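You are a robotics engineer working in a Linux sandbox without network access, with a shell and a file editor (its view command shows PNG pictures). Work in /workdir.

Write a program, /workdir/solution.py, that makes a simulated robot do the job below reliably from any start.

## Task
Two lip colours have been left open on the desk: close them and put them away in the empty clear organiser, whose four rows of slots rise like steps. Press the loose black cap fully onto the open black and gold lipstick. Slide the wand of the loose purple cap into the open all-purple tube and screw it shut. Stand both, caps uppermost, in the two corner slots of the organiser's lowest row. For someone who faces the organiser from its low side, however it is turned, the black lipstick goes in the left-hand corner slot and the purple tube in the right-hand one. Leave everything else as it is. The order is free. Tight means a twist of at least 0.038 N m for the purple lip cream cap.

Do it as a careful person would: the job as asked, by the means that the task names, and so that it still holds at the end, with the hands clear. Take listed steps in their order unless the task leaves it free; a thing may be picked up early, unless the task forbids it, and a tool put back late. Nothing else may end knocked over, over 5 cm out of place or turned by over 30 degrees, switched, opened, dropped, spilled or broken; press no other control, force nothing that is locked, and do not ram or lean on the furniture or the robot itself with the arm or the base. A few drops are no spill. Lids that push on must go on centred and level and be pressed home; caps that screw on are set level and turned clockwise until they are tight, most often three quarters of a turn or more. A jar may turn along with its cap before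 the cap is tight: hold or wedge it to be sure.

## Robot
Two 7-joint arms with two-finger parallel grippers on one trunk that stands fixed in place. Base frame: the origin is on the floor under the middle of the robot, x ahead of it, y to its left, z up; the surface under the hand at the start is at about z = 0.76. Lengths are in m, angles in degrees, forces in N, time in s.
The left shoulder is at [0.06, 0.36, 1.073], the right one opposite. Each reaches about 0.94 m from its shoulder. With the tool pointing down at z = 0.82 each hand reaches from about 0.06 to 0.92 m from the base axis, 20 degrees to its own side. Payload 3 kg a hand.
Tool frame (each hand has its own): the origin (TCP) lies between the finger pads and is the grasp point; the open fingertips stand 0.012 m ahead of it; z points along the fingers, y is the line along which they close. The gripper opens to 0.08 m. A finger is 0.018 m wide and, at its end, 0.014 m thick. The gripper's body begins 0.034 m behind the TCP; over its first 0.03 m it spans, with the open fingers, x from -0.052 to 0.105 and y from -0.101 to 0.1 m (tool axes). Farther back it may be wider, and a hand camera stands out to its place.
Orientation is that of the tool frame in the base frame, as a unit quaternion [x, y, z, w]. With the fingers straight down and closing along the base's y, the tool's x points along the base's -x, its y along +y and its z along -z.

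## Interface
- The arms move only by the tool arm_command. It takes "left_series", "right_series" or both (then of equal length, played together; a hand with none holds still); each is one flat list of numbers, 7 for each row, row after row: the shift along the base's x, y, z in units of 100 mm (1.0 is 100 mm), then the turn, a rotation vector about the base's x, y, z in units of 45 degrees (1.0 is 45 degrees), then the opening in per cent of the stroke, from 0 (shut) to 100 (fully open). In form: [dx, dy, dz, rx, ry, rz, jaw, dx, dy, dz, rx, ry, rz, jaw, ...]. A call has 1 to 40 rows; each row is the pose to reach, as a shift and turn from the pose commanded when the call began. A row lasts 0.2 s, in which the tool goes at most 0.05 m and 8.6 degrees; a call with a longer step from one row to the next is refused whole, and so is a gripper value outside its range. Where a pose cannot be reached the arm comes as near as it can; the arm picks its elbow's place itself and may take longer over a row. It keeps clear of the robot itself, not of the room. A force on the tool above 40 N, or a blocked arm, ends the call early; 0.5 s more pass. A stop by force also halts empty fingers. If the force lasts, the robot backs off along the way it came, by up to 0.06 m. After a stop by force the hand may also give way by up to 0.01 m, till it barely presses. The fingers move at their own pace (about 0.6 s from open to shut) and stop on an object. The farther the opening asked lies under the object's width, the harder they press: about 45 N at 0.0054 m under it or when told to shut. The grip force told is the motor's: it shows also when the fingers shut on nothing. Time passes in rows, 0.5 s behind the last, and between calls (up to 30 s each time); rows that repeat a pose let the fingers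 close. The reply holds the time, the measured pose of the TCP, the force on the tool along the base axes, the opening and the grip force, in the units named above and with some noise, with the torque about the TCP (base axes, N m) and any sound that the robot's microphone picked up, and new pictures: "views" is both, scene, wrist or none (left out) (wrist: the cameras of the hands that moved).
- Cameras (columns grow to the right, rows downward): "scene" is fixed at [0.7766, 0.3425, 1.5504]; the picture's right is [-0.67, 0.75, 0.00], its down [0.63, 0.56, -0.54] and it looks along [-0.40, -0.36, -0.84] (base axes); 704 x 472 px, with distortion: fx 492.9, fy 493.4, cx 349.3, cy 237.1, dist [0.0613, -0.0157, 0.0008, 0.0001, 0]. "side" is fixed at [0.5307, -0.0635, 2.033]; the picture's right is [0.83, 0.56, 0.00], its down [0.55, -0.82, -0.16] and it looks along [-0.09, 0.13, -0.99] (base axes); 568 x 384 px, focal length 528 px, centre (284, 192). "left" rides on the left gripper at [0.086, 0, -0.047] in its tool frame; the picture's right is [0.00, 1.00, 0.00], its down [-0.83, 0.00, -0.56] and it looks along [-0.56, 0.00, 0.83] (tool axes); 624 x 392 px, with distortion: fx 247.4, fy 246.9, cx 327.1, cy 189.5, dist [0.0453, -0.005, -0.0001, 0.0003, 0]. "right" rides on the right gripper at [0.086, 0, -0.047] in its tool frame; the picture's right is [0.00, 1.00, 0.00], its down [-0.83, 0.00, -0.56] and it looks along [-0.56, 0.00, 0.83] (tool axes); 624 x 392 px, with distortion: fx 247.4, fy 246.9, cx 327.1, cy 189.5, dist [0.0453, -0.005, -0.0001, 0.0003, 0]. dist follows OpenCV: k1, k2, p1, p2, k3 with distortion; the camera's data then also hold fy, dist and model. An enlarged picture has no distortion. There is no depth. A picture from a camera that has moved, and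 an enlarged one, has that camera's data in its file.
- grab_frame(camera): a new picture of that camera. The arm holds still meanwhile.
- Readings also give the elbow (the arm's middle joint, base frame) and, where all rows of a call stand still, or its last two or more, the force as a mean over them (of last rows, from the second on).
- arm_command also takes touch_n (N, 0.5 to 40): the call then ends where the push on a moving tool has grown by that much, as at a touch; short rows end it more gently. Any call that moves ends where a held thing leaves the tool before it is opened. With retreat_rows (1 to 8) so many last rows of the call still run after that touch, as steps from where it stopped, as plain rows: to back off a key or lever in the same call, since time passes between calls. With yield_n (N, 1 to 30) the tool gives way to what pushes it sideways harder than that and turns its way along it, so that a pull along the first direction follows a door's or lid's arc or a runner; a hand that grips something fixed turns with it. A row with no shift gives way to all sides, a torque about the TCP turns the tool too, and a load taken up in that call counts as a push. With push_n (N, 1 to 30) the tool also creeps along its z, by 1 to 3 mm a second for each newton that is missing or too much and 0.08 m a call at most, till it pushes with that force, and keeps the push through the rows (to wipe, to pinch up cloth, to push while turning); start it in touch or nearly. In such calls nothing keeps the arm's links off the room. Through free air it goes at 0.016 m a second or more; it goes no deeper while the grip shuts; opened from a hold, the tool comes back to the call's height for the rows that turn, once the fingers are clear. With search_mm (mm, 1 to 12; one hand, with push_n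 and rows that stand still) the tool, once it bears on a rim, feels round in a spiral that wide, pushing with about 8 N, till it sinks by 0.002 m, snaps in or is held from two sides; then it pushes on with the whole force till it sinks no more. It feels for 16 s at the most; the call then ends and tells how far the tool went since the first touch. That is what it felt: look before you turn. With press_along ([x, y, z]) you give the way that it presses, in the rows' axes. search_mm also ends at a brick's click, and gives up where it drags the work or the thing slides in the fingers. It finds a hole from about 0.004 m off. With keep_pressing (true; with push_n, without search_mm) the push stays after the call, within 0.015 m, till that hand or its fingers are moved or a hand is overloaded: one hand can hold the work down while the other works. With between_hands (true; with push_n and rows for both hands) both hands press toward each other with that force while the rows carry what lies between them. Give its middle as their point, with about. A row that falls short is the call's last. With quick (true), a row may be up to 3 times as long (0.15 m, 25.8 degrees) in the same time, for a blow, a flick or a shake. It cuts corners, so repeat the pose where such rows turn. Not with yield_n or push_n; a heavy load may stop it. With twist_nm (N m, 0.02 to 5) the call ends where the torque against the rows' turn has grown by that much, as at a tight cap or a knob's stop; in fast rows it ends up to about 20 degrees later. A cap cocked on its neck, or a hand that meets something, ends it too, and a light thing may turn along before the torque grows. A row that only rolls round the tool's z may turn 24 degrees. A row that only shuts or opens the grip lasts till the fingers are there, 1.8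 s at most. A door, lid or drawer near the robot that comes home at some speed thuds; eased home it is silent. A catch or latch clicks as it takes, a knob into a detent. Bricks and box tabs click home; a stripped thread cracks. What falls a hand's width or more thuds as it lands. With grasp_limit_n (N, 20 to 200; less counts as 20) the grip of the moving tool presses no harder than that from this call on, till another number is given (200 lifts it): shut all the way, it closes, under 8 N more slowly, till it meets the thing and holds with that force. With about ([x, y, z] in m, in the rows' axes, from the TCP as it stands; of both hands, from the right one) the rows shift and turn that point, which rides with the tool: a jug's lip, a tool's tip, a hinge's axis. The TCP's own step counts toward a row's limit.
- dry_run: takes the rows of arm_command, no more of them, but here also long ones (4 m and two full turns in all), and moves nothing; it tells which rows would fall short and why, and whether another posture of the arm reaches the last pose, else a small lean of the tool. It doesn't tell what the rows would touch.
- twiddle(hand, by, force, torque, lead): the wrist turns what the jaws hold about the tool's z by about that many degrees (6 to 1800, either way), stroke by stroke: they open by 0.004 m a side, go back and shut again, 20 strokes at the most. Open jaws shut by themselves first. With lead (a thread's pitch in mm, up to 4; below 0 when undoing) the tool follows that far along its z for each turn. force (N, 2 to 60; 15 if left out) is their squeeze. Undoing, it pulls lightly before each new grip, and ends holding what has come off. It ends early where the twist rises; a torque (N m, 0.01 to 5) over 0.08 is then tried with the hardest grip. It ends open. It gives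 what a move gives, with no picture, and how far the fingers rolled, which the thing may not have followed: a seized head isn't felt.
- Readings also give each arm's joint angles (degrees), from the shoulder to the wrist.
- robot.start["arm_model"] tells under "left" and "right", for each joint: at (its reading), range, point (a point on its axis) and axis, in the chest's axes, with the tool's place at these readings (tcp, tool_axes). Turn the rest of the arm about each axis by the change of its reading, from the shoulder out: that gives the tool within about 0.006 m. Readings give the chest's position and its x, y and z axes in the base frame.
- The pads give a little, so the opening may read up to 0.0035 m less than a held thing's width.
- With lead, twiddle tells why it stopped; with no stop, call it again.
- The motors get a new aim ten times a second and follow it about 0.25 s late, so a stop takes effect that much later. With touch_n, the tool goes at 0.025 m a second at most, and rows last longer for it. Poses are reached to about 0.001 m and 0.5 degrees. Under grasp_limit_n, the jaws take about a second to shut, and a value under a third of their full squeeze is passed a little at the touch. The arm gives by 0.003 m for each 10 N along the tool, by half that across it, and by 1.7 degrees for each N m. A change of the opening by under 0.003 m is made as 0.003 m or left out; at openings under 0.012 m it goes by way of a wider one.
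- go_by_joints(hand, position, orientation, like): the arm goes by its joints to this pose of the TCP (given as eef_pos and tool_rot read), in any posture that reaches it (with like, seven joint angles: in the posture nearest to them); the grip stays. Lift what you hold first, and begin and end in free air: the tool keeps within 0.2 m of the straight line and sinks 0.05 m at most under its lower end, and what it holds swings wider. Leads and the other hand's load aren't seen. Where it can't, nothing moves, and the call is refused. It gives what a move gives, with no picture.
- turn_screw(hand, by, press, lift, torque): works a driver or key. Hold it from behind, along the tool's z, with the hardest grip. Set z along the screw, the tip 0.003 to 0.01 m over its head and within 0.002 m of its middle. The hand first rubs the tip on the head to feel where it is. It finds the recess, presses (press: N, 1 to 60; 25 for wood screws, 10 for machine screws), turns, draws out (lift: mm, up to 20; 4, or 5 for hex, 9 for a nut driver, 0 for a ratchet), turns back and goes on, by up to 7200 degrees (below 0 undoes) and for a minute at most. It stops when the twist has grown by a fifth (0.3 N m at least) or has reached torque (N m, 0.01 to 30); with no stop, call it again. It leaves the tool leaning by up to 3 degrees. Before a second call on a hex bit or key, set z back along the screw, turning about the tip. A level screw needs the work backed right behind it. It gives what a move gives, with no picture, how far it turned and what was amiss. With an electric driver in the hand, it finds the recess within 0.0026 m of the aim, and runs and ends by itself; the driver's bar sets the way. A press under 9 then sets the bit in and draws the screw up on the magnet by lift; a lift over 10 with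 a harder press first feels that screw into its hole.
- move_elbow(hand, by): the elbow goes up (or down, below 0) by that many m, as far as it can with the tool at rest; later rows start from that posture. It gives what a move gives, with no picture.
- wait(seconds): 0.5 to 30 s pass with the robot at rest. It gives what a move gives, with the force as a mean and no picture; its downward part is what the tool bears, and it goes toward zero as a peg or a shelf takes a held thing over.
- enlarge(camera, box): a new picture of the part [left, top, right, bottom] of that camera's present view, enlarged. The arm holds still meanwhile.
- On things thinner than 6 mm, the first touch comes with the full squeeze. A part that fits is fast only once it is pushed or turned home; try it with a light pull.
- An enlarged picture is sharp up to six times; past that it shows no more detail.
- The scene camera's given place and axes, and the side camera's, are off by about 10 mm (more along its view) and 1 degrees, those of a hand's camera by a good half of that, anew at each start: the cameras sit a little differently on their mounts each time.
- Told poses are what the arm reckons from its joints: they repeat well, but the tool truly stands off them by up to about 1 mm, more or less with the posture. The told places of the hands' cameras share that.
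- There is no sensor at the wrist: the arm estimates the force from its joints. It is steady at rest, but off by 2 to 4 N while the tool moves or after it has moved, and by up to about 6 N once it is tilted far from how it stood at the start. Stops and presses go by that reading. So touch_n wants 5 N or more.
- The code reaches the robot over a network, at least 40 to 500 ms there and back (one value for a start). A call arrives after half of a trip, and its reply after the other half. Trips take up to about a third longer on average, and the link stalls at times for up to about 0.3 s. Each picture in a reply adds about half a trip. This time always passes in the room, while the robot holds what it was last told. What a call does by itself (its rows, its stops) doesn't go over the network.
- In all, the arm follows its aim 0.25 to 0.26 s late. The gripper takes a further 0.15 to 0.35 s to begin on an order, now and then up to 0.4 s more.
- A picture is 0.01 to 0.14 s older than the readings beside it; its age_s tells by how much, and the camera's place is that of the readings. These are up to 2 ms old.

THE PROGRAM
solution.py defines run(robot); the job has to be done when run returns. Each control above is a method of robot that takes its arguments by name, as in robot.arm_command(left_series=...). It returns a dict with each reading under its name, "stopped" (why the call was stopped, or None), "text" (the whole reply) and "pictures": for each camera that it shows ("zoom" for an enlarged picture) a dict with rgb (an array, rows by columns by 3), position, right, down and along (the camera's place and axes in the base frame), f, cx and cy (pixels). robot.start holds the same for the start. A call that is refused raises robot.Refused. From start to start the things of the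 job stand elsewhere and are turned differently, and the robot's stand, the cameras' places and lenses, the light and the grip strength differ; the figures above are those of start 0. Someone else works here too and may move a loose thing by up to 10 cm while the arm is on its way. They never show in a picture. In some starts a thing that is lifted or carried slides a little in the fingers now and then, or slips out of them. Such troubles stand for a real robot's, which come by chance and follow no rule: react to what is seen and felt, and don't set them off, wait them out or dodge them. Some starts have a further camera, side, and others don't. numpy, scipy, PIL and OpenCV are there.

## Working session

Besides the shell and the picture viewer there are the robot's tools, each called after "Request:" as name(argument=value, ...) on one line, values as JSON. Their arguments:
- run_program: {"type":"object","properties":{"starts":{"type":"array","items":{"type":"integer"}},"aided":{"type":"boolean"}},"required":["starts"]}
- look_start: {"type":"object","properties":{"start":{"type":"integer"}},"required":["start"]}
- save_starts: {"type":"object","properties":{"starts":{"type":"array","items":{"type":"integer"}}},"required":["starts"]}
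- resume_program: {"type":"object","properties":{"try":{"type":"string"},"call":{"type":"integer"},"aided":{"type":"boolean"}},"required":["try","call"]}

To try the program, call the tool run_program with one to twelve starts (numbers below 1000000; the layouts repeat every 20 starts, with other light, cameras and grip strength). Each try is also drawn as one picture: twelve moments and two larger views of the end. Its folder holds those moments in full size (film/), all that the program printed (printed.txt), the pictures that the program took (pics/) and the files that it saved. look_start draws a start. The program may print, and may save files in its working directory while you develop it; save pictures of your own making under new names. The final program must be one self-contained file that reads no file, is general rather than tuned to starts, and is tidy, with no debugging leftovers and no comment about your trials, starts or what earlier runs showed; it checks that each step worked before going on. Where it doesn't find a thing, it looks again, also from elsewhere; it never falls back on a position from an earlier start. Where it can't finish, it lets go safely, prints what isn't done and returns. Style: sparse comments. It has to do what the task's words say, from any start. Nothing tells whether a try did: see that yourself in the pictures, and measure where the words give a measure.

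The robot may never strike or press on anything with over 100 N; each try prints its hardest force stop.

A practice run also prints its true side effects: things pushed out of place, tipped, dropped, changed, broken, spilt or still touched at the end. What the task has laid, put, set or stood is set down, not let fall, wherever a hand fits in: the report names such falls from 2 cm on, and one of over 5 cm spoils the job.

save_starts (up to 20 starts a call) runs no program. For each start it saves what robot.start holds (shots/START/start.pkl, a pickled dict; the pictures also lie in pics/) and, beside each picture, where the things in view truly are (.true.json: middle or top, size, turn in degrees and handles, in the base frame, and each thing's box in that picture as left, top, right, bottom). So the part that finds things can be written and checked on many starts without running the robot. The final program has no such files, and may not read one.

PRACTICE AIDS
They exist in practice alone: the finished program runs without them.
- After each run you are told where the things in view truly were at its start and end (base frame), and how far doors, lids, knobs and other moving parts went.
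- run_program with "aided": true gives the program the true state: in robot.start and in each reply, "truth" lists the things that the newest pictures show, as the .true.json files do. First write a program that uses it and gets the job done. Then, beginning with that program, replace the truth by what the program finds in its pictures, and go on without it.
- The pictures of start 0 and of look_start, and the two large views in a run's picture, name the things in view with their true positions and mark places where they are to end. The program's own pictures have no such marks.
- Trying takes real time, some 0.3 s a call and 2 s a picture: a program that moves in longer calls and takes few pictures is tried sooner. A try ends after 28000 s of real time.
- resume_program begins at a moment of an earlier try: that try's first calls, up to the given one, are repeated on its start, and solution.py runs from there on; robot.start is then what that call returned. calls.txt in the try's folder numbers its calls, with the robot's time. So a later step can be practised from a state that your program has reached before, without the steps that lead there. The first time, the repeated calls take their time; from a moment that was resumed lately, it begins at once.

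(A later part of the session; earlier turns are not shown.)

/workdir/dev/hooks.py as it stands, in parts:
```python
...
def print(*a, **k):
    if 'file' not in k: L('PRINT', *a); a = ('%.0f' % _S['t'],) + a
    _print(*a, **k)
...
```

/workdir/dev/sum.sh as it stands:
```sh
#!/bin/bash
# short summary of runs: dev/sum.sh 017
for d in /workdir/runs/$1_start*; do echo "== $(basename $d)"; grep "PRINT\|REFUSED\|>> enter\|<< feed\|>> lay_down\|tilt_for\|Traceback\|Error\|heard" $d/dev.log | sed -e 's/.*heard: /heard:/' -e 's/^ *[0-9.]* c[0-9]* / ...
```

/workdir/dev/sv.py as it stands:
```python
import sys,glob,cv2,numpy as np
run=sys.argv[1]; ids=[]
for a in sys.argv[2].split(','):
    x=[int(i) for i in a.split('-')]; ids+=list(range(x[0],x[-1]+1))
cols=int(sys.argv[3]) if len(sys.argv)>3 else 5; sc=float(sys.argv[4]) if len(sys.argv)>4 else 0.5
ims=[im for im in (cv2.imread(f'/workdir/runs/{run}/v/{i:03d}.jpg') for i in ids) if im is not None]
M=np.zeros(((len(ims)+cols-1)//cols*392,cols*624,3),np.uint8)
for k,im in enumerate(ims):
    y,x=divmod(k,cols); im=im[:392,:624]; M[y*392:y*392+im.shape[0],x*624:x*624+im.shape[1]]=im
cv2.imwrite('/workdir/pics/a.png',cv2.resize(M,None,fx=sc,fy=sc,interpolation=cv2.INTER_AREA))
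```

```bash
cd /workdir && dev/sum.sh 018 | cut -c1-300; awk '/>> join black/,/ c80 /' runs/018_start6/dev.log | cut -c1-250 | head -90
```

```text
== 018_start10
E F heard:snap T F T E F E F T << tilt_for 0 F T PRINT Both are closed and stand in their slots. 

== 018_start11
E F heard:snap T F T PRINT black lipstick: the closed lipstick is not where it was heard:thud RJ RJ PRINT black lipstick: go_by_joints was refused: it found no way there; nothing moved RJ RJ PRINT black lipstick: go_by_joints was refused: it found no way there; nothing moved RJ RJ PRINT black lipsti

== 018_start6
heard:thud stopped in row 4 (left hand): the held thing left the tool; the commanded pose is now the measured one PRINT black lipstick: the black cap slipped out of the left hand RJ RJ PRINT black lipstick: go_by_joints was refused: it found no way there; nothing moved PRINT black lipstick: the righ

== 018_start7
E T F heard:snap T F T RJ E F E F T << tilt_for 0 F T PRINT Both are closed and stand in their slots. 

== 018_start8
E F heard:snap T F T RJ E F E F T << tilt_for 0 F T PRINT Both are closed and stand in their slots. 

== 018_start9
E F heard:snap T F T RJ E F E F T << tilt_for 0 F T PRINT Both are closed and stand in their slots. 

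  47.5 c39 >> join black lipstick
  48.9 c40    . 3 l [449.8 230.  891.1] g 0.0194 Fl [0.1, 0.4, 2.6] Fr [-0.8, 1.0, 0.4] j7 17.4 move<travel<join
  50.4 c41    . 4 l [354.6 118.9 890.7] g 0.0 Fl [0.1, 0.5, 1.7] Fr [-0.6, 1.6, -1.1] j7 35.6 move<travel<join heard: thud stopped in row 4 (left hand): the held thing left the tool; the commanded pose is now the measured one
  50.4 c41 PRINT black lipstick: the black cap slipped out of the left hand
  50.4 c41 >> recover
  51.9 c42    . 2 l [354.7 118.9 890.8] g 0.036 Fl [1.1, 0.4, 1.3] Fr [0.0, 0.8, -1.0] j7 35.2 open<recover
  53.8 c43    . 6 l [354.2 119.2 951.2] g 0.036 Fl [0.0, 0.2, 0.2] Fr [-1.9, 0.6, -1.3] j7 32.7 back_off<recover
  55.7 c44    . 6 r [ 499.2 -331.  1010. ] g 0.0796 Fl [0.0, 0.2, 0.0] Fr [-1.9, -0.7, 1.5] j7 4.4 back_off<recover
  55.7 c44 >> locate black lipstick
  56.9 c45    . 2 r [ 500.4 -329.7  950.6] g 0.0796 Fl [0.2, 0.2, 0.5] Fr [0.0, 0.2, -0.2] j7 4.2 move<travel<park<make_way<lookouts
  58.0 c46    . 2 r [ 500.2 -329.9  949.6] g 0.0796 Fl [0.2, -0.8, 0.8] Fr [0.8, -0.3, 0.4] j7 4.6 move<travel<park<make_way<lookouts
  59.7 c47    . 2 l [354.2 119.1 950.9] g 0.0799 Fl [0.4, -0.6, 0.8] Fr [0.8, -0.2, 0.4] j7 32.7 open<lookouts<locate
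  61.7 c48    . 6 l [ 520.3  199.4 1020.1] g 0.0799 Fl [0.8, -0.2, 2.0] Fr [-1.6, 0.7, -1.7] j7 14.0 move<travel<lookouts<locate
  62.9 c49    . 2 l [ 520.1  199.6 1019.8] g 0.0799 Fl [1.2, 0.0, 1.2] Fr [1.1, 0.6, -0.9] j7 14.1 move<travel<lookouts<locate
  62.9 c50   truth black lipstick cap ([0.416, 0.174, 0.77], -63.0, 90)
  62.9 c50 look 9 l lookouts
  62.9 c51 look 10 l scan
  62.9 c51   best black cap p[437.6 184.3 769.5] a[-0.889, -0.458, 0.001] q0.71/0.95 others 0.16 0.18 0.60 0.68 0.15
  62.9 c51 >> locate_organiser
  62.9 c51 >> present black cap
  62.9 c51 >> grasp right black cap 
  66.4 c52    . 5 l [499.9 330.5 949.7] g 0.0799 Fl [-0.2, 0.3, 1.4] Fr [-0.6, -2.5, -1.6] j7 3.9 move<travel<park<make_way<grasp
  67.5 c53    . 2 l [499.9 330.8 950.2] g 0.0799 Fl [1.2, 1.4, 0.4] Fr [0.7, 0.2, 0.1] j7 4.0 move<travel<park<make_way<grasp
  69.0 c54    . 2 r [ 500.  -330.1  949.7] g 0.036 Fl [1.0, 1.4, 0.4] Fr [0.6, 0.1, 0.2] j7 4.6 open<grasp<present
  72.3 c55    . 14 r [464.6 142.5 865. ] g 0.036 Fl [1.1, 0.6, 2.6] Fr [-2.2, -0.8, -0.2] j7 26.5 move<travel<grasp<present right hand out of reach, approached as far as the arm can: row 13 (row 13: the arm would meet the other arm; short by 0.017 m 
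  73.9 c56    . 2 r [461.5 140.6 911.9] g 0.036 Fl [3.7, 1.2, 4.9] Fr [-2.4, -2.6, -2.5] j7 34.5 move<travel<grasp<present
  73.9 c57 REFUSED go_by_joints it found no way there; nothing moved
  76.7 c58    . go_by_joints r [ 499.4 -220.1 1060.1] g 0.036 Fl [0.9, 1.2, 1.7] Fr [0.9, -1.5, 0.1] j7 13.4 go<swing<travel<grasp<present
  76.7 c59 REFUSED go_by_joints it found no way there; nothing moved
  76.7 c59 PRINT black lipstick: go_by_joints was refused: it found no way there; nothing moved
  76.7 c59 >> recover
  78.8 c60    . 6 l [ 499.6  329.9 1009.9] g 0.0799 Fl [0.8, 0.0, 0.5] Fr [-0.8, -1.3, -0.1] j7 4.3 back_off<recover
  80.5 c61    . 5 r [ 520.9 -220.1 1117. ] g 0.036 Fl [0.3, 0.0, 0.8] Fr [-0.2, 0.9, 0.0] j7 13.9 back_off<recover
  80.5 c61 >> locate black lipstick
  80.5 c61 >> locate_organiser
  80.5 c61 >> present black cap
  80.5 c61 >> grasp right black cap 
  81.7 c62    . 2 l [499.8 330.1 950. ] g 0.0799 Fl [0.5, -0.8, 3.1] Fr [-1.8, -0.9, 1.9] j7 4.3 move<travel<park<make_way<grasp
  82.8 c63    . 2 l [500.1 329.8 950.4] g 0.0799 Fl [1.9, 0.4, 2.2] Fr [-1.4, 0.3, 0.7] j7 3.7 move<travel<park<make_way<grasp
  86.7 c64    . 13 r [473.8 137.7 892. ] g 0.036 Fl [1.8, 3.0, -0.5] Fr [-1.7, -0.1, 0.3] j7 31.8 move<travel<grasp<present right hand out of reach, approached as far as the arm can: row 12 (row 12: the arm would meet the other arm; short by 0.008 m 
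  86.7 c64 PRINT black lipstick: the right hand was stopped: stopped in row 13 (left hand): the force on the tool passed its limit at 52 N (the readings are from after the stop) (hand on the other arm); the commanded pose is now the measured one
  86.7 c64 >> recover
  88.6 c65    . 6 l [ 500.1  344.3 1004.7] g 0.0799 Fl [-0.5, 0.2, 0.8] Fr [-0.1, -2.0, 0.6] j7 2.6 back_off<recover stops so far: 1, the hardest at 52 N
  90.5 c66    . 6 r [500.2 140.  943.1] g 0.036 Fl [1.5, 2.9, 7.8] Fr [-2.3, -2.6, -6.4] j7 31.6 back_off<recover stops so far: 1, the hardest at 52 N
  90.5 c66 >> locate black lipstick
  90.5 c66 >> locate_organiser
  90.5 c66 >> present black cap
  90.5 c66 >> grasp right black cap 
  91.8 c67    . 2 l [506.5 337.2 978.4] g 0.0799 Fl [0.4, 0.3, 1.4] Fr [1.2, -1.9, 1.2] j7 -2.7 move<travel<park<make_way<grasp stops so far: 2, the hardest at 52 N stopped in row 2 (right hand): the force on the tool passed its limit at 49 N (the re
  91.8 c67 PRINT black lipstick: the left hand was stopped: stopped in row 2 (right hand): the force on the tool passed its limit at 49 N (the readings are from after the stop) (hand on the other arm); the commanded pose is now the measured one
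  91.8 c67 >> recover
  93.7 c68    . 6 l [ 503.8  344.6 1039.1] g 0.0799 Fl [-0.5, -1.6, 1.7] Fr [-0.4, -1.6, 2.6] j7 -1.0 back_off<recover stops so far: 2, the hardest at 52 N
  95.6 c69    . 6 r [526.5 140.9 978.9] g 0.036 Fl [-0.4, 0.7, 2.4] Fr [0.5, -1.3, 0.6] j7 30.7 back_off<recover stops so far: 2, the hardest at 52 N
  95.6 c69 >> locate black lipstick
  95.6 c69 >> locate_organiser
  95.6 c69 >> present black cap
  95.6 c69 >> grasp right black cap 
  97.0 c70    . 3 l [499.4 334.1 952.1] g 0.0799 Fl [-5.2, 14.7, 6.6] Fr [7.3, -13.4, -2.9] j7 0.3 move<travel<park<make_way<grasp stops so far: 2, the hardest at 52 N
  98.2 c71    . 2 l [498.3 335.  972.3] g 0.0799 Fl [0.9, -0.2, 0.1] Fr [-0.8, 0.5, -1.0] j7 1.6 move<travel<park<make_way<grasp stops so far: 3, the hardest at 52 N stopped in row 2 (right hand): the force on the tool passed its limit at 40 N (the r
  98.2 c71 PRINT black lipstick: the left hand was stopped: stopped in row 2 (right hand): the force on the tool passed its limit at 40 N (the readings are from after the stop); the commanded pose is now the measured one
  98.2 c71 >> recover
 100.1 c72    . 6 l [ 497.4  336.6 1033. ] g 0.0799 Fl [-0.4, -1.6, -0.6] Fr [1.7, -1.1, 1.7] j7 2.2 back_off<recover stops so far: 3, the hardest at 52 N
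 101.3 c73    . 6 r [ 540.7  139.4 1002. ] g 0.036 Fl [-1.3, 1.1, 0.5] Fr [-1.3, -0.1, 1.9] j7 28.7 back_off<recover right hand out of reach, approached as far as the arm can: row 3 (row 3: the arm is stretched; short by 0.011 m and 0.0 degrees) stop
 101.3 c73 >> locate black lipstick
 101.3 c73 >> locate_organiser
 101.3 c73 >> present black cap
 101.3 c73 >> grasp right black cap 
 102.8 c74    . 3 l [499.7 330.2 949.6] g 0.0799 Fl [-0.4, 0.3, 1.8] Fr [1.1, -1.3, 1.1] j7 4.1 move<travel<park<make_way<grasp stops so far: 3, the hardest at 52 N
 103.8 c75    . 2 l [500.7 329.9 950.7] g 0.0799 Fl [-1.0, -1.0, 2.3] Fr [0.8, 0.1, -0.1] j7 3.1 move<travel<park<make_way<grasp stops so far: 3, the hardest at 52 N
 105.5 c76    . 5 r [527.2 155.2 966.6] g 0.036 Fl [0.2, -0.6, 1.2] Fr [-5.0, 1.2, -0.8] j7 33.5 move<travel<grasp<present stops so far: 4, the hardest at 61 N stopped in row 3 (left hand): the force on the tool passed its limit at 61 N (the readings
 105.5 c76 PRINT black lipstick: the right hand was stopped: stopped in row 3 (left hand): the force on the tool passed its limit at 61 N (the readings are from after the stop) (hand on the other arm); the commanded pose is now the measured one
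 105.5 c76 >> recover
 107.4 c77    . 6 l [491.2 339.4 997. ] g 0.0799 Fl [0.2, 0.2, 1.1] Fr [-1.3, -0.5, 1.6] j7 1.9 back_off<recover stops so far: 4, the hardest at 61 N
 108.9 c78    . 6 r [540.1 152.2 992.6] g 0.036 Fl [0.6, -0.3, 1.3] Fr [0.4, -0.8, 1.6] j7 29.5 back_off<recover right hand out of reach, approached as far as the arm can: row 3 (row 3: the arm is stretched; short by 0.01 m and 0.0 degrees) stops so 
 108.9 c78 >> locate black lipstick
 108.9 c78 >> locate_organiser
 108.9 c78 >> present black cap
 108.9 c78 >> grasp right black cap 
 110.2 c79    . 2 l [498.9 329.8 950.6] g 0.0799 Fl [-4.7, 3.1, 3.3] Fr [2.9, -4.7, -2.6] j7 2.5 move<travel<park<make_way<grasp stops so far: 4, the hardest at 61 N
 111.3 c80    . 2 l [499.6 329.8 951. ] g 0.0799 Fl [-7.8, 4.1, 6.0] Fr [7.5, -3.8, -1.9] j7 3.0 move<travel<park<make_way<grasp stops so far: 4, the hardest at 61 N
```

View /workdir/runs/018_start6/film.png

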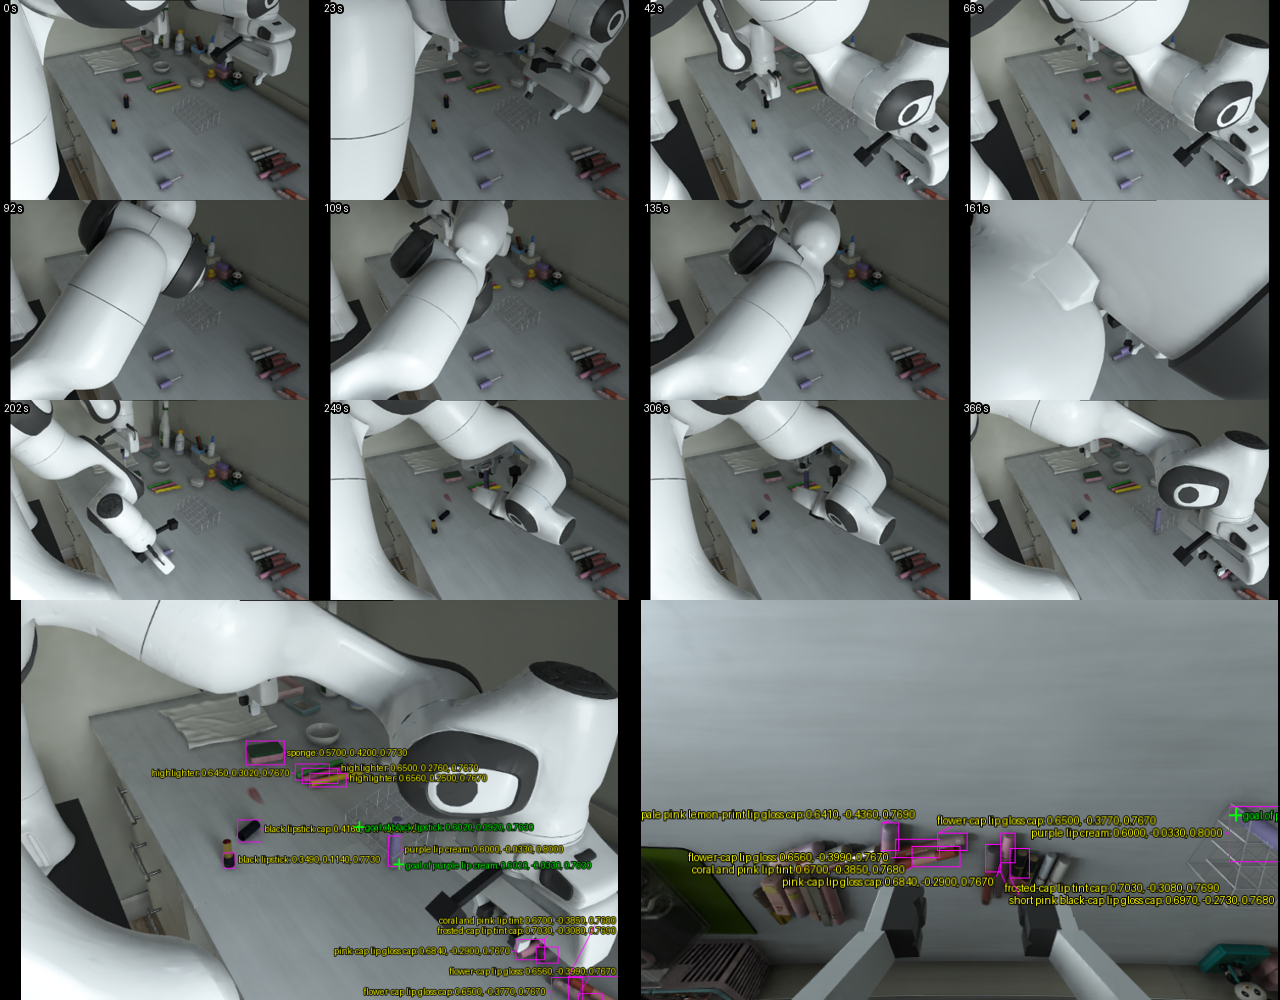

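```bash
cd /workdir && awk '/>> put_away black/,/ c148 /' runs/018_start11/dev.log | grep -v "feed<" | sed -e 's/Fr \[[^]]*\]//' | cut -c1-260 | head -80; ls runs/018_start11/v | wc -l
```

```text
  65.8 c69 >> put_away black lipstick
  65.8 c69 >> locate_organiser
  67.1 c70    . 3 l [437.3 253.8 909.6] g 0.0195 Fl [0.2, 0.3, -1.7]  j7 14.0 move<travel<put_away
  69.1 c71    . 7 l [652.2  92.3 911.2] g 0.0195 Fl [0.0, 0.3, -0.9]  j7 27.5 move<travel<put_away
  70.3 c72    . 3 l [652.2  92.  870.3] g 0.0195 Fl [-0.9, 0.4, -0.8]  j7 28.4 move<travel<put_away
  70.3 c73   truth black lipstick ([0.653, 0.093, 0.823], 174.0, 1)
  70.3 c73   truth black lipstick cap ([0.653, 0.092, 0.855], -90.0, 1)
  70.3 c73 look 12 l check_load
  70.3 c73   best closed lipstick p[653.7  92.5 810. ] a[-0.006, -0.009, 1.0] q0.75/1.00 others 0.75 0.75 0.75
  70.3 c73   keep left closed lipstick p[-0.3  0.  60.3] a[-0.014, -0.0, -1.0] q1.00/0.00
  70.3 c74 look 13 l refresh
  70.3 c74   best organiser p[690.2  29.8 760. ] a[1.0, 0.002, -0.0] q1.00/0.97 others 0.97 0.63 0.90 0.97 0.35 0.70 0.97 0.57 0.56
  72.0 c75    . 2 l [650.8  91.8 869.5] g 0.0195 Fl [0.1, 0.2, -0.5]  j7 28.0 move<settle<put_away
  73.2 c76    . 3 l [652.1  92.9 861.2] g 0.0195 Fl [-0.1, -1.1, 0.1]  j7 28.4 move<creep<put_away
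  82.0 c87 << feed False
  83.2 c88    . 3 l [651.1  92.2 828.9] g 0.0195 Fl [0.5, -0.2, 0.3]  j7 28.8 move<creep<put_away
  90.4 c97 << feed True
  91.8 c98    . 2 l [651.4  92.4 822.9] g 0.0363 Fl [1.1, 0.1, 0.4]  j7 28.3 open<put_away
  93.6 c99    . 6 l [651.4  91.7 872.5] g 0.0366 Fl [0.7, 0.1, -2.5]  j7 27.9 put_away
  93.6 c100   truth black lipstick ([0.653, 0.086, 0.826], 174.0, 3)
  93.6 c100   truth front row first slot ([0.652, 0.089, 0.763], -89.0, None)
  93.6 c100   truth front row sixth slot ([0.654, -0.036, 0.763], -89.0, None)
  93.6 c100   truth black lipstick cap ([0.652, 0.084, 0.858], -90.0, 3)
  93.6 c100 look 14 l refresh
  93.6 c100   best closed lipstick p[660.1  85.5 763.1] a[-0.085, 0.013, 0.996] q0.18/0.30 others 0.01 0.05 0.02
  93.6 c100 PRINT black lipstick: the closed lipstick is not where it was
  93.6 c100 >> recover
  95.4 c101    . 5 l [650.3  92.8 932.7] g 0.0366 Fl [0.8, -0.2, -2.8]  j7 27.2 back_off<recover
  97.2 c102    . 6 r [ 500.  -330.2 1010.8] g 0.08 Fl [0.8, -0.3, -2.4]  j7 4.0 back_off<recover
  97.2 c102 >> locate black lipstick
  98.3 c103    . 2 r [ 500.2 -330.1  950.2] g 0.08 Fl [0.5, 0.4, -1.6]  j7 3.8 move<travel<park<make_way<lookouts
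  99.3 c104    . 2 r [ 500.2 -330.2  950. ] g 0.08 Fl [0.7, 0.2, -1.5]  j7 4.3 move<travel<park<make_way<lookouts
 100.7 c105    . 2 l [650.5  92.6 932.5] g 0.0797 Fl [0.7, 0.2, -1.5]  j7 27.2 open<lookouts<locate
 102.7 c106    . 6 l [ 520.4  200.1 1020.3] g 0.0797 Fl [0.6, -0.6, -2.9]  j7 14.7 move<travel<lookouts<locate
 103.7 c107    . 2 l [ 519.4  199.7 1020.3] g 0.0797 Fl [1.3, 0.8, -2.4]  j7 14.9 move<travel<lookouts<locate
 103.7 c108   truth black lipstick ([0.491, 0.173, 0.984], 172.0, 40)
 103.7 c108   truth black lipstick cap ([0.511, 0.171, 1.008], -92.0, 40)
 103.7 c108 look 15 l lookouts
 103.7 c109 look 16 l scan
 103.7 c109   best black cap p[493.9 162.1 769.9] a[-0.328, -0.945, 0.0] q0.41/0.24 others 0.06 0.03 0.02 0.10 0.07 0.04
 103.7 c110   truth black lipstick ([0.491, 0.173, 0.984], 172.0, 39)
 103.7 c110   truth black lipstick cap ([0.511, 0.171, 1.008], -92.0, 39)
 103.7 c110 look 17 l scan
 103.7 c110   best black cap p[478.8 117.3 770. ] a[0.311, 0.95, 0.0] q0.55/0.19 others 0.07 0.01 0.01 0.10 0.11 0.07
 103.7 c111 look 18 l scan
 103.7 c111   best black cap p[620.3 129.3 769.9] a[0.981, -0.195, 0.0] q0.33/0.31 others 0.03 0.02 0.01 0.05 0.10 0.08
 103.7 c112 look 19 l scan
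 103.7 c112   best open lipstick p[665.  123.1 770. ] a[-0.045, -0.999, 0.0] q0.39/0.23 others 0.03 0.02 0.00 0.09 0.04 0.02
 103.7 c113 look 20 l scan
 103.7 c113   best open lipstick p[701.4 258.6 769.9] a[-1.0, -0.027, 0.0] q0.41/0.41 others 0.01 0.01 0.17 0.10 0.02
 103.7 c114 look 21 l scan
 103.7 c114   best open lipstick p[653.4  57.7 769.9] a[0.313, 0.95, -0.0] q0.44/0.25 others 0.01 0.01 0.01 0.11 0.03 0.03
 103.7 c115 look 22 l scan
 103.7 c115   best closed lipstick p[303.1 135.5 769.9] a[-0.002, 1.0, 0.0] q0.46/0.44 others 0.05 0.05 0.03 0.21 0.18 0.08
 103.7 c116 look 23 l scan
 103.7 c116   best closed lipstick p[598.5 133.4 769.9] a[0.981, -0.192, -0.0] q0.36/0.34 others 0.03 0.02 0.01 0.12 0.07 0.08
 103.7 c117 look 24 l scan
 103.7 c117   best closed lipstick p[303.1 135.6 769.9] a[-0.002, 1.0, 0.0] q0.48/0.44 others 0.05 0.05 0.03 0.21 0.19 0.07
 111.1 c118    . 5 r [ 519.4 -199.5 1020.2] g 0.08 Fl [0.6, 1.0, -2.1]  j7 14.1 move<travel<lookouts<locate
 112.1 c119    . 2 r [ 520.3 -200.5 1020. ] g 0.08 Fl [0.8, 1.3, -1.9]  j7 13.7 move<travel<lookouts<locate
 112.1 c120   truth black lipstick ([0.491, 0.172, 0.983], 172.0, 39)
 112.1 c120   truth black lipstick cap ([0.511, 0.171, 1.007], -92.0, 39)
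 112.1 c120 look 25 r lookouts
 112.1 c121 look 26 r scan
 112.1 c121   best black cap p[306.1 -67.3 769.9] a[-0.004, -1.0, -0.0] q0.35/0.37 others 0.10 0.04 0.04 0.13 0.13 0.08
 112.1 c122 look 27 r scan
 112.1 c122   best black cap p[ 305.9 -121.2  769.9] a[0.004, 1.0, 0.0] q0.33/0.36 others 0.10 0.04 0.04 0.11 0.12 0.06
 112.1 c123 look 28 r scan
 112.1 c123   best closed lipstick p[ 305.7 -137.   769.9] a[0.002, 1.0, 0.0] q0.35/0.41 others 0.07 0.06 0.02 0.14 0.14 0.13
 112.1 c124 look 29 r scan
 112.1 c124   best closed lipstick p[ 305.8 -136.8  770. ] a[0.002, 1.0, 0.0] q0.36/0.39 others 0.07 0.06 0.01 0.12 0.14 0.13
 116.9 c125    . 6 l [500.3 329.9 950.4] g 0.0797 Fl [0.9, -2.5, -0.7]  j7 3.1 move<travel<park<make_way<lookouts heard: thud
 117.9 c126    . 2 l [500.2 329.9 949.4] g 0.0797 Fl [0.3, -1.6, 0.0]  j7 3.8 move<travel<park<make_way<lookouts
 119.7 c127    . 6 r [ 619.2  -19.6 1019.9] g 0.08 Fl [0.3, -1.7, 0.0]  j7 32.1 move<travel<lookouts<locate
 120.7 c128    . 2 r [ 620.1  -20.5 1019.5] g 0.08 Fl [0.3, -1.7, -0.1]  j7 31.6 move<travel<lookouts<locate
 120.7 c129   truth black lipstick ([0.537, 0.257, 0.77], -83.0, 90)
 120.7 c129   truth black lipstick cap ([0.505, 0.253, 0.77], 97.0, 90)
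 120.7 c129 look 30 r lookouts
 120.7 c130 look 31 r scan
 120.7 c130   best black cap p[503.  252.3 769.8] a[0.993, 0.114, 0.0] q0.71/1.00 others 0.04 0.09 0.00 0.71 0.62 0.09
150
```

View /workdir/runs/018_start11/film.png

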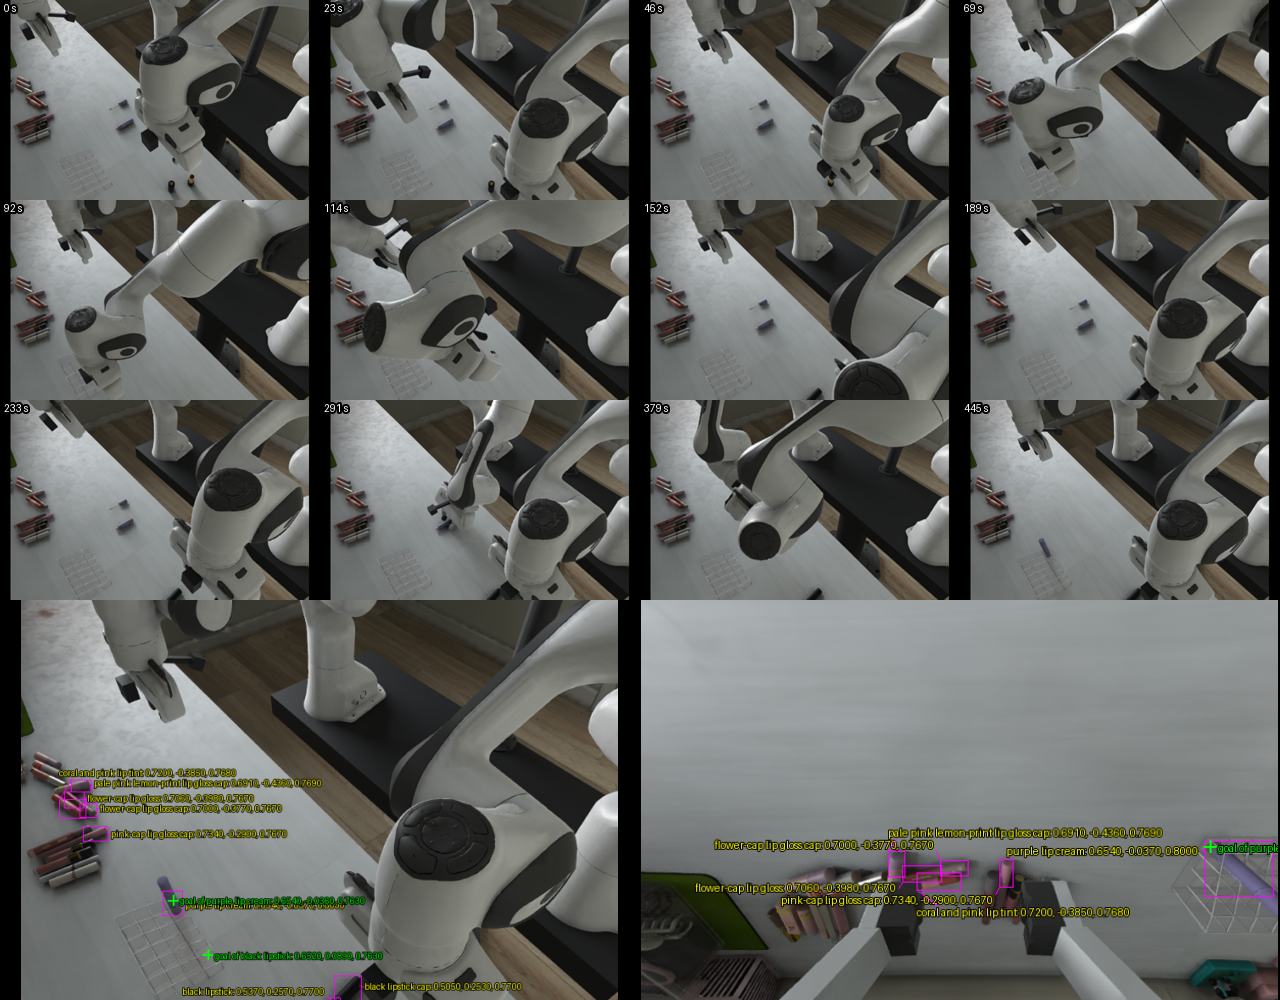

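```bash
cd /workdir && python3 dev/sv.py 018_start11 12,14,15,16 2 1.2; awk '/ c59 /,/ c69 /' runs/018_start11/dev.log | cut -c1-150;  awk '/ c88 /,/ c99 /' runs/018_start11/dev.log | cut -c1-150; tail -5 runs/018_start11/calls.txt | cut -c1-200; ls runs/018_start11 runs/018_start11/pics | head -30
```

```text
  57.6 c59    . 1 l [438.7 252.9 824.6] g 0.0198 Fl [0.7, -0.7, 1.0] Fr [-1.4, -1.0, -0.3] j7 15.9 feed<press<join
  58.4 c60    . 1 l [438.7 252.9 823.6] g 0.0198 Fl [0.5, -0.5, 0.9] Fr [-1.3, -1.3, -0.4] j7 15.9 feed<press<join
  59.2 c61    . 1 l [438.9 253.  822.7] g 0.0198 Fl [-0.5, -0.4, 5.2] Fr [-1.6, -1.2, -0.4] j7 15.9 feed<press<join
  60.0 c62    . 1 l [439.1 252.9 822.6] g 0.0198 Fl [-0.6, -0.3, 6.4] Fr [-1.5, -1.0, -0.2] j7 16.0 feed<press<join
  60.8 c63    . 1 l [438.7 253.2 821.5] g 0.0198 Fl [-0.4, -0.3, 8.6] Fr [-1.6, -1.2, -0.1] j7 15.7 feed<press<join heard: snap
  61.6 c64    . 1 l [439.1 253.  821.4] g 0.0198 Fl [-1.5, 1.3, 12.3] Fr [-1.4, -1.1, -0.3] j7 16.0 feed<press<join
  62.4 c65    . 1 l [439.6 253.  821.5] g 0.0198 Fl [-1.3, 0.8, 16.4] Fr [-1.6, -1.0, -0.4] j7 15.8 feed<press<join
  63.2 c66    . 1 l [439.5 252.9 821.5] g 0.0198 Fl [0.5, 1.1, 17.9] Fr [-1.6, -1.2, -0.2] j7 16.1 feed<press<join
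  64.0 c67    . 1 l [439.6 252.7 821.4] g 0.0198 Fl [0.3, 1.3, 20.4] Fr [-1.6, -1.0, -0.3] j7 16.2 feed<press<join
  64.8 c68    . 1 l [439.7 252.8 820. ] g 0.0195 Fl [0.7, 0.7, 22.1] Fr [-1.6, -1.0, -0.3] j7 16.1 feed<press<join
  65.8 c69    . 2 l [438.2 253.4 820.3] g 0.0195 Fl [1.5, -0.8, 3.1] Fr [-1.5, -1.2, -0.3] j7 15.6 feed<press<join
  83.2 c88    . 3 l [651.1  92.2 828.9] g 0.0195 Fl [0.5, -0.2, 0.3] Fr [-0.9, -0.4, -0.9] j7 28.8 move<creep<put_away
  84.0 c89    . 1 l [651.2  92.1 827.8] g 0.0195 Fl [0.6, -0.7, -0.1] Fr [-0.9, -0.5, -0.7] j7 28.8 feed<put_away
  84.8 c90    . 1 l [651.1  92.2 826.6] g 0.0195 Fl [0.5, -0.8, -0.3] Fr [-0.9, -0.6, -0.8] j7 28.8 feed<put_away
  85.6 c91    . 1 l [651.3  92.1 826.1] g 0.0195 Fl [0.7, -1.0, -0.2] Fr [-0.7, -0.5, -0.8] j7 28.9 feed<put_away
  86.4 c92    . 1 l [651.2  92.3 825.2] g 0.0195 Fl [1.0, -0.6, 0.2] Fr [-0.8, -0.4, -0.7] j7 28.9 feed<put_away
  87.2 c93    . 1 l [651.1  92.3 824. ] g 0.0195 Fl [1.4, -0.6, -0.1] Fr [-0.7, -0.4, -0.7] j7 28.9 feed<put_away
  88.0 c94    . 1 l [651.1  92.2 823.6] g 0.0195 Fl [1.1, -0.3, 1.6] Fr [-0.9, -0.4, -0.6] j7 28.9 feed<put_away
  88.8 c95    . 1 l [651.2  92.2 823.5] g 0.0195 Fl [1.0, -0.4, 2.5] Fr [-0.7, -0.5, -0.5] j7 28.8 feed<put_away
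  89.6 c96    . 1 l [651.3  92.1 823.5] g 0.0195 Fl [0.8, 0.0, 5.1] Fr [-0.8, -0.4, -0.7] j7 28.8 feed<put_away
  90.4 c97    . 1 l [651.4  92.  823.5] g 0.0195 Fl [1.1, -0.3, 3.3] Fr [-0.8, -0.4, -0.9] j7 28.8 feed<put_away
  90.4 c97 << feed True
  91.8 c98    . 2 l [651.4  92.4 822.9] g 0.0363 Fl [1.1, 0.1, 0.4] Fr [-0.7, -0.5, -0.8] j7 28.3 open<put_away
  93.6 c99    . 6 l [651.4  91.7 872.5] g 0.0366 Fl [0.7, 0.1, -2.5] Fr [-0.9, -0.6, -0.8] j7 27.9 put_away
359 438.9 s arm_command
360 440.7 s arm_command
361 440.9 s enlarge
362 443.6 s arm_command
363 444.6 s arm_command
runs/018_start11:
calls.txt
dev.log
film
film.png
pics
printed.txt
solution.py
v

runs/018_start11/pics:
000_left.json
000_left.png
000_right.json
000_right.png
000_scene.json
000_scene.png
000_side.json
000_side.png
003_zoom.json
003_zoom.png
005_zoom.json
005_zoom.png
008_zoom.json
008_zoom.png
012_zoom.json
012_zoom.png
015_zoom.json
015_zoom.png
017_zoom.json
```

View /workdir/pics/a.png

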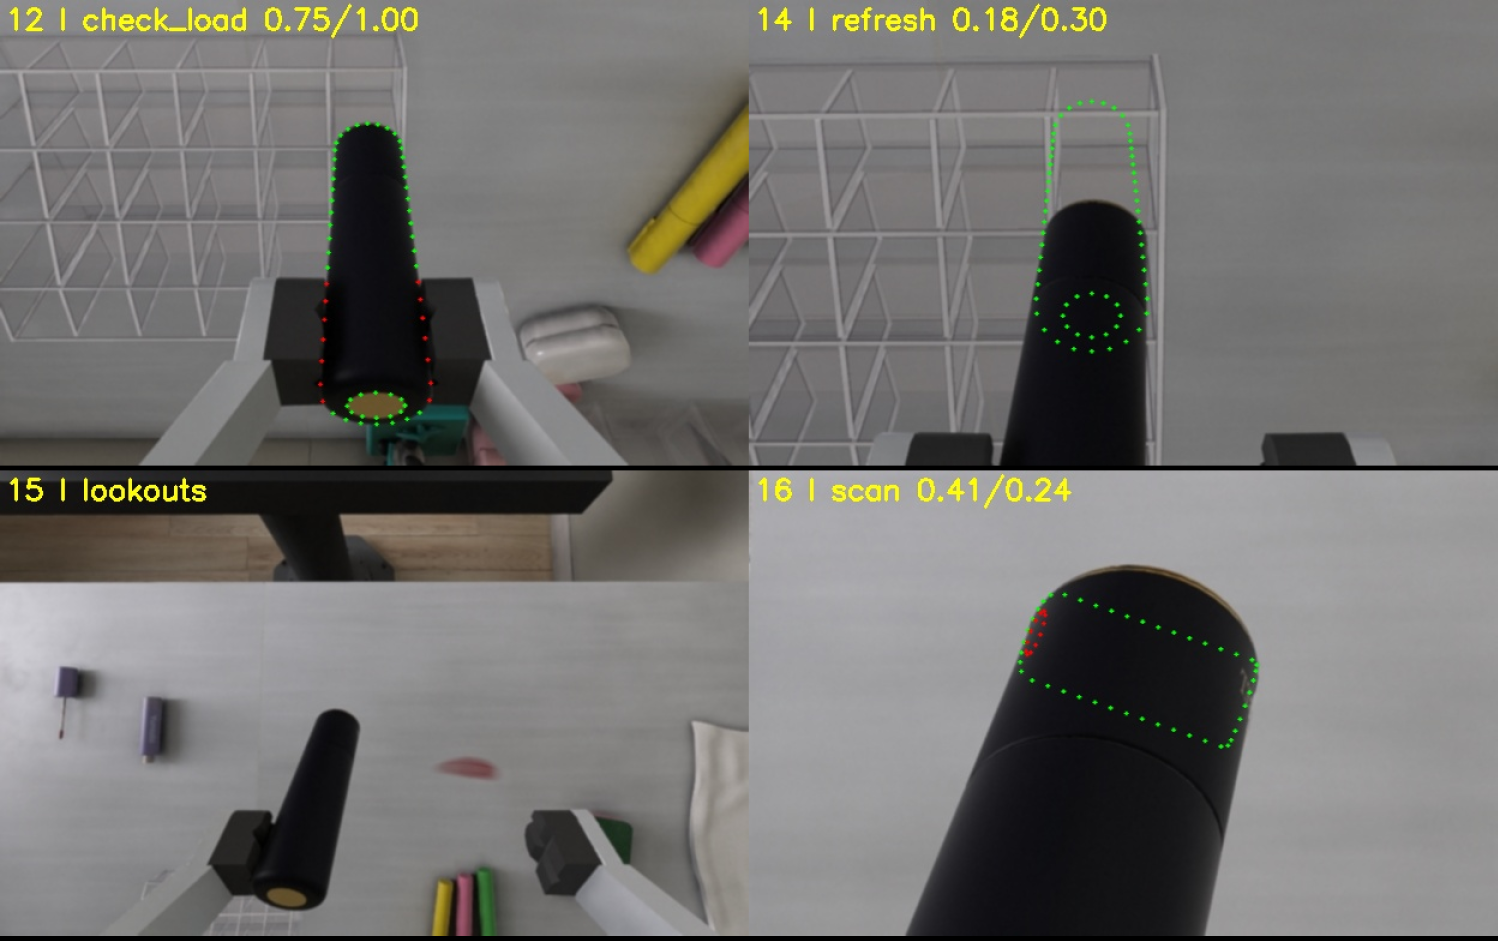

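```bash
cd /workdir && sed -n '1,3p;62,70p;96,100p' runs/018_start11/calls.txt; cp solution.py /tmp/sol_keep.py; cat > solution.py <<'E'
import numpy as np
def run(robot):
    def go(d, jaw, n=2, **k):
        rows=[]
        for i in range(n):
            s=min(1,(i+1)/max(n-1,1)); rows+=[d[0]*10*s,d[1]*10*s,d[2]*10*s,0,0,0,jaw]
        r=robot.arm_command(left_series=rows, **k)
        print(np.round(np.array(r['left_eef_pos'])*1000,1), r['left_finger_gap'], r['left_grip_force'], r['left_force'], r['stopped'])
        return r
    def truth():
        r=robot.grab_frame(camera='left')
        print([(t['name'],t.get('centre'),t.get('tilt')) for t in r['truth'] if t['name'] in('black lipstick','black lipstick cap')])
    print(list(robot.start.keys()))
    go([0,0,0],0); truth()
    go([0,0,0.003],0)
    go([0,0,0],45); truth()
    go([0,0,0.04],45,6); truth()
E
```

```text
1 1.8 s arm_command
2 2.8 s arm_command
3 2.9 s enlarge
62 60.0 s arm_command
63 60.8 s arm_command
64 61.6 s arm_command
65 62.4 s arm_command
66 63.2 s arm_command
67 64.0 s arm_command
68 64.8 s arm_command
69 65.8 s arm_command
70 67.1 s arm_command
96 89.6 s arm_command
97 90.4 s arm_command
98 91.8 s arm_command
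99 93.6 s arm_command
100 93.7 s enlarge
```

Request:
resume_program(try="018_start11", call=64, aided=true)

```text
start 11: the program ran to its end; ended at 67 s after 7 calls; force stops 0; side effects: none; picture: runs/019_start11/film.png
truly, at the start (base frame, m): black lipstick middle [0.439, 0.253, 0.773], turned 173.0 degrees; front row first slot top [0.653, 0.093, 0.763], turned -90.0 degrees; purple lip cream middle [0.487, -0.07, 0.768], turned -90.0 degrees; front row sixth slot top [0.653, -0.032, 0.763], turned -90.0 degrees; black lipstick cap middle [0.5, 0.23, 0.784], turned -90.0 degrees; black lipstick sleeve middle [0.439, 0.253, 0.8], turned to -0.0 degrees (shut 0.0, open 360.0); black lipstick bullet middle [0.439, 0.253, 0.799], slid to -0.0 (shut 0.0, open 0.011); highlighter middle [0.706, 0.25, 0.767], turned 82.0 degrees; highlighter middle [0.7, 0.276, 0.767], turned 87.0 degrees; highlighter middle [0.694, 0.302, 0.767], turned 92.0 degrees; pink-cap lip gloss cap middle [0.734, -0.29, 0.767], turned 86.0 degrees; flower-cap lip gloss cap middle [0.7, -0.377, 0.767], turned 16.0 degrees; frosted-cap lip tint cap middle [0.753, -0.308, 0.769], turned 86.0 degrees; short pink black-cap lip gloss cap middle [0.748, -0.272, 0.768], turned 83.0 degrees; long red black-cap lip gloss cap middle [0.765, -0.258, 0.768], turned 83.0 degrees; coral and pink lip tint middle [0.72, -0.385, 0.768], turned -161.0 degrees
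truly, at the end (base frame, m): black lipstick middle [0.44, 0.253, 0.773], turned 173.0 degrees; front row first slot top [0.653, 0.093, 0.763], turned -90.0 degrees; purple lip cream middle [0.487, -0.07, 0.768], turned -90.0 degrees; front row sixth slot top [0.653, -0.032, 0.763], turned -90.0 degrees; black lipstick cap middle [0.44, 0.253, 0.805], turned -90.0 degrees; black lipstick sleeve middle [0.44, 0.253, 0.8], turned to -0.0 degrees (shut 0.0, open 360.0); purple lip cream cap middle [0.457, -0.17, 0.768], turned -90.0 degrees; sponge middle [0.62, 0.42, 0.773]; highlighter middle [0.694, 0.302, 0.767], turned 92.0 degrees; highlighter middle [0.7, 0.276, 0.767], turned 87.0 degrees; flower-cap lip gloss cap middle [0.7, -0.377, 0.767], turned 16.0 degrees; highlighter middle [0.706, 0.25, 0.767], turned 82.0 degrees; pale pink lemon-print lip gloss cap middle [0.691, -0.436, 0.769], turned 76.0 degrees; pink-cap lip gloss cap middle [0.734, -0.29, 0.767], turned 86.0 degrees; flower-cap lip gloss middle [0.706, -0.398, 0.767], turned 16.0 degrees; coral and pink lip tint middle [0.72, -0.385, 0.768], turned -161.0 degrees
truly, parts that move: black lipstick sleeve turns from 0 (shut) to 360 (open) degrees: -0 at the start, -0 to -0 on the way, -0 at the end; black lipstick bullet slides from 0 (shut) to 11 (open) mm: -0 at the start, -0 to -0 on the way, -0 at the end
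['stopped', 'text', 'time', 'left_eef_pos', 'left_tool_rot', 'left_force', 'left_ft_torque', 'left_finger_gap', 'left_grip_force', 'left_joint angles', 'left_elbow', 'right_eef_pos', 'right_tool_rot', 'right_force', 'right_ft_torque', 'right_finger_gap', 'right_grip_force', 'right_joint angles', 'right_elbow', "left joints allow a turn about the tool's z of", 'chest position', 'chest axes', 'truth', 'pictures', 'arm_model']
[439.  253.  821.5] 0.0198 22.1 [-0.3, 0.5, 11.5] None
[('black lipstick', [0.44, 0.253, 0.773], 0), ('black lipstick cap', [0.44, 0.253, 0.805], 0)]
[438.6 253.4 821.7] 0.0198 21.9 [0.9, -0.1, 4.1] None
[438.9 253.6 820.5] 0.0357 0.1 [0.7, 0.5, 0.7] None
[('black lipstick', [0.44, 0.253, 0.773], 0), ('black lipstick cap', [0.44, 0.253, 0.805], 0)]
[438.3 253.8 860.3] 0.0357 0.1 [0.4, 0.3, -3.0] None
[('black lipstick', [0.44, 0.253, 0.773], 0), ('black lipstick cap', [0.44, 0.253, 0.805], 0)]
```

Request:
resume_program(try="018_start11", call=69, aided=true)

```text
start 11: the program ran to its end; ended at 72 s after 7 calls; force stops 0; side effects: lip black/cap is still touched; picture: runs/020_start11/film.png
truly, at the start (base frame, m): black lipstick middle [0.439, 0.253, 0.773], turned 173.0 degrees; front row first slot top [0.653, 0.093, 0.763], turned -90.0 degrees; purple lip cream middle [0.487, -0.07, 0.768], turned -90.0 degrees; front row sixth slot top [0.653, -0.032, 0.763], turned -90.0 degrees; black lipstick cap middle [0.5, 0.23, 0.784], turned -90.0 degrees; black lipstick sleeve middle [0.439, 0.253, 0.8], turned to -0.0 degrees (shut 0.0, open 360.0); black lipstick bullet middle [0.439, 0.253, 0.799], slid to -0.0 (shut 0.0, open 0.011); highlighter middle [0.706, 0.25, 0.767], turned 82.0 degrees; highlighter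 middle [0.7, 0.276, 0.767], turned 87.0 degrees; highlighter middle [0.694, 0.302, 0.767], turned 92.0 degrees; pink-cap lip gloss cap middle [0.734, -0.29, 0.767], turned 86.0 degrees; flower-cap lip gloss cap middle [0.7, -0.377, 0.767], turned 16.0 degrees; frosted-cap lip tint cap middle [0.753, -0.308, 0.769], turned 86.0 degrees; short pink black-cap lip gloss cap middle [0.748, -0.272, 0.768], turned 83.0 degrees; long red black-cap lip gloss cap middle [0.765, -0.258, 0.768], turned 83.0 degrees; coral and pink lip tint middle [0.72, -0.385, 0.768], turned -161.0 degrees
truly, at the end (base frame, m): black lipstick middle [0.437, 0.249, 0.815], turned 173.0 degrees; front row first slot top [0.653, 0.093, 0.763], turned -90.0 degrees; purple lip cream middle [0.487, -0.07, 0.768], turned -90.0 degrees; front row sixth slot top [0.653, -0.032, 0.763], turned -90.0 degrees; black lipstick cap middle [0.438, 0.247, 0.847], turned -90.0 degrees; purple lip cream cap middle [0.457, -0.17, 0.768], turned -90.0 degrees; sponge middle [0.62, 0.42, 0.773]; highlighter middle [0.694, 0.302, 0.767], turned 92.0 degrees; flower-cap lip gloss cap middle [0.7, -0.377, 0.767], turned 16.0 degrees; highlighter middle [0.7, 0.276, 0.767], turned 87.0 degrees; highlighter middle [0.706, 0.25, 0.767], turned 82.0 degrees; pale pink lemon-print lip gloss cap middle [0.691, -0.436, 0.769], turned 76.0 degrees; pink-cap lip gloss cap middle [0.734, -0.29, 0.767], turned 86.0 degrees; flower-cap lip gloss middle [0.706, -0.398, 0.767], turned 16.0 degrees; coral and pink lip tint middle [0.72, -0.385, 0.768], turned -161.0 degrees; frosted-cap lip tint cap middle [0.753, -0.308, 0.769], turned 86.0 degrees
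truly, parts that move: black lipstick sleeve turns from 0 (shut) to 360 (open) degrees: -0 at the start, -0 to -0 on the way, -0 at the end; black lipstick bullet slides from 0 (shut) to 11 (open) mm: -0 at the start, -0 to -0 on the way, -0 at the end
['stopped', 'text', 'time', 'left_eef_pos', 'left_tool_rot', 'left_force', 'left_ft_torque', 'left_finger_gap', 'left_grip_force', 'left_joint angles', 'left_elbow', 'right_eef_pos', 'right_tool_rot', 'right_force', 'right_ft_torque', 'right_finger_gap', 'right_grip_force', 'right_joint angles', 'right_elbow', "left joints allow a turn about the tool's z of", 'chest position', 'chest axes', 'truth', 'pictures', 'arm_model']
[437.8 253.5 820.2] 0.0195 21.9 [1.4, -0.4, 3.7] None
[('black lipstick', [0.439, 0.254, 0.773], 0), ('black lipstick cap', [0.439, 0.254, 0.805], 0)]
[437.3 254.3 820.8] 0.0195 21.5 [1.6, 0.1, -2.3] None
[437.2 254.3 822. ] 0.0357 0.1 [1.0, 0.5, -2.3] None
[('black lipstick', [0.438, 0.249, 0.776], 3), ('black lipstick cap', [0.438, 0.247, 0.807], 3)]
[436.7 253.9 861.5] 0.0357 0.1 [0.8, 0.2, -2.9] None
[('black lipstick', [0.437, 0.249, 0.815], 3), ('black lipstick cap', [0.438, 0.247, 0.847], 3)]
```

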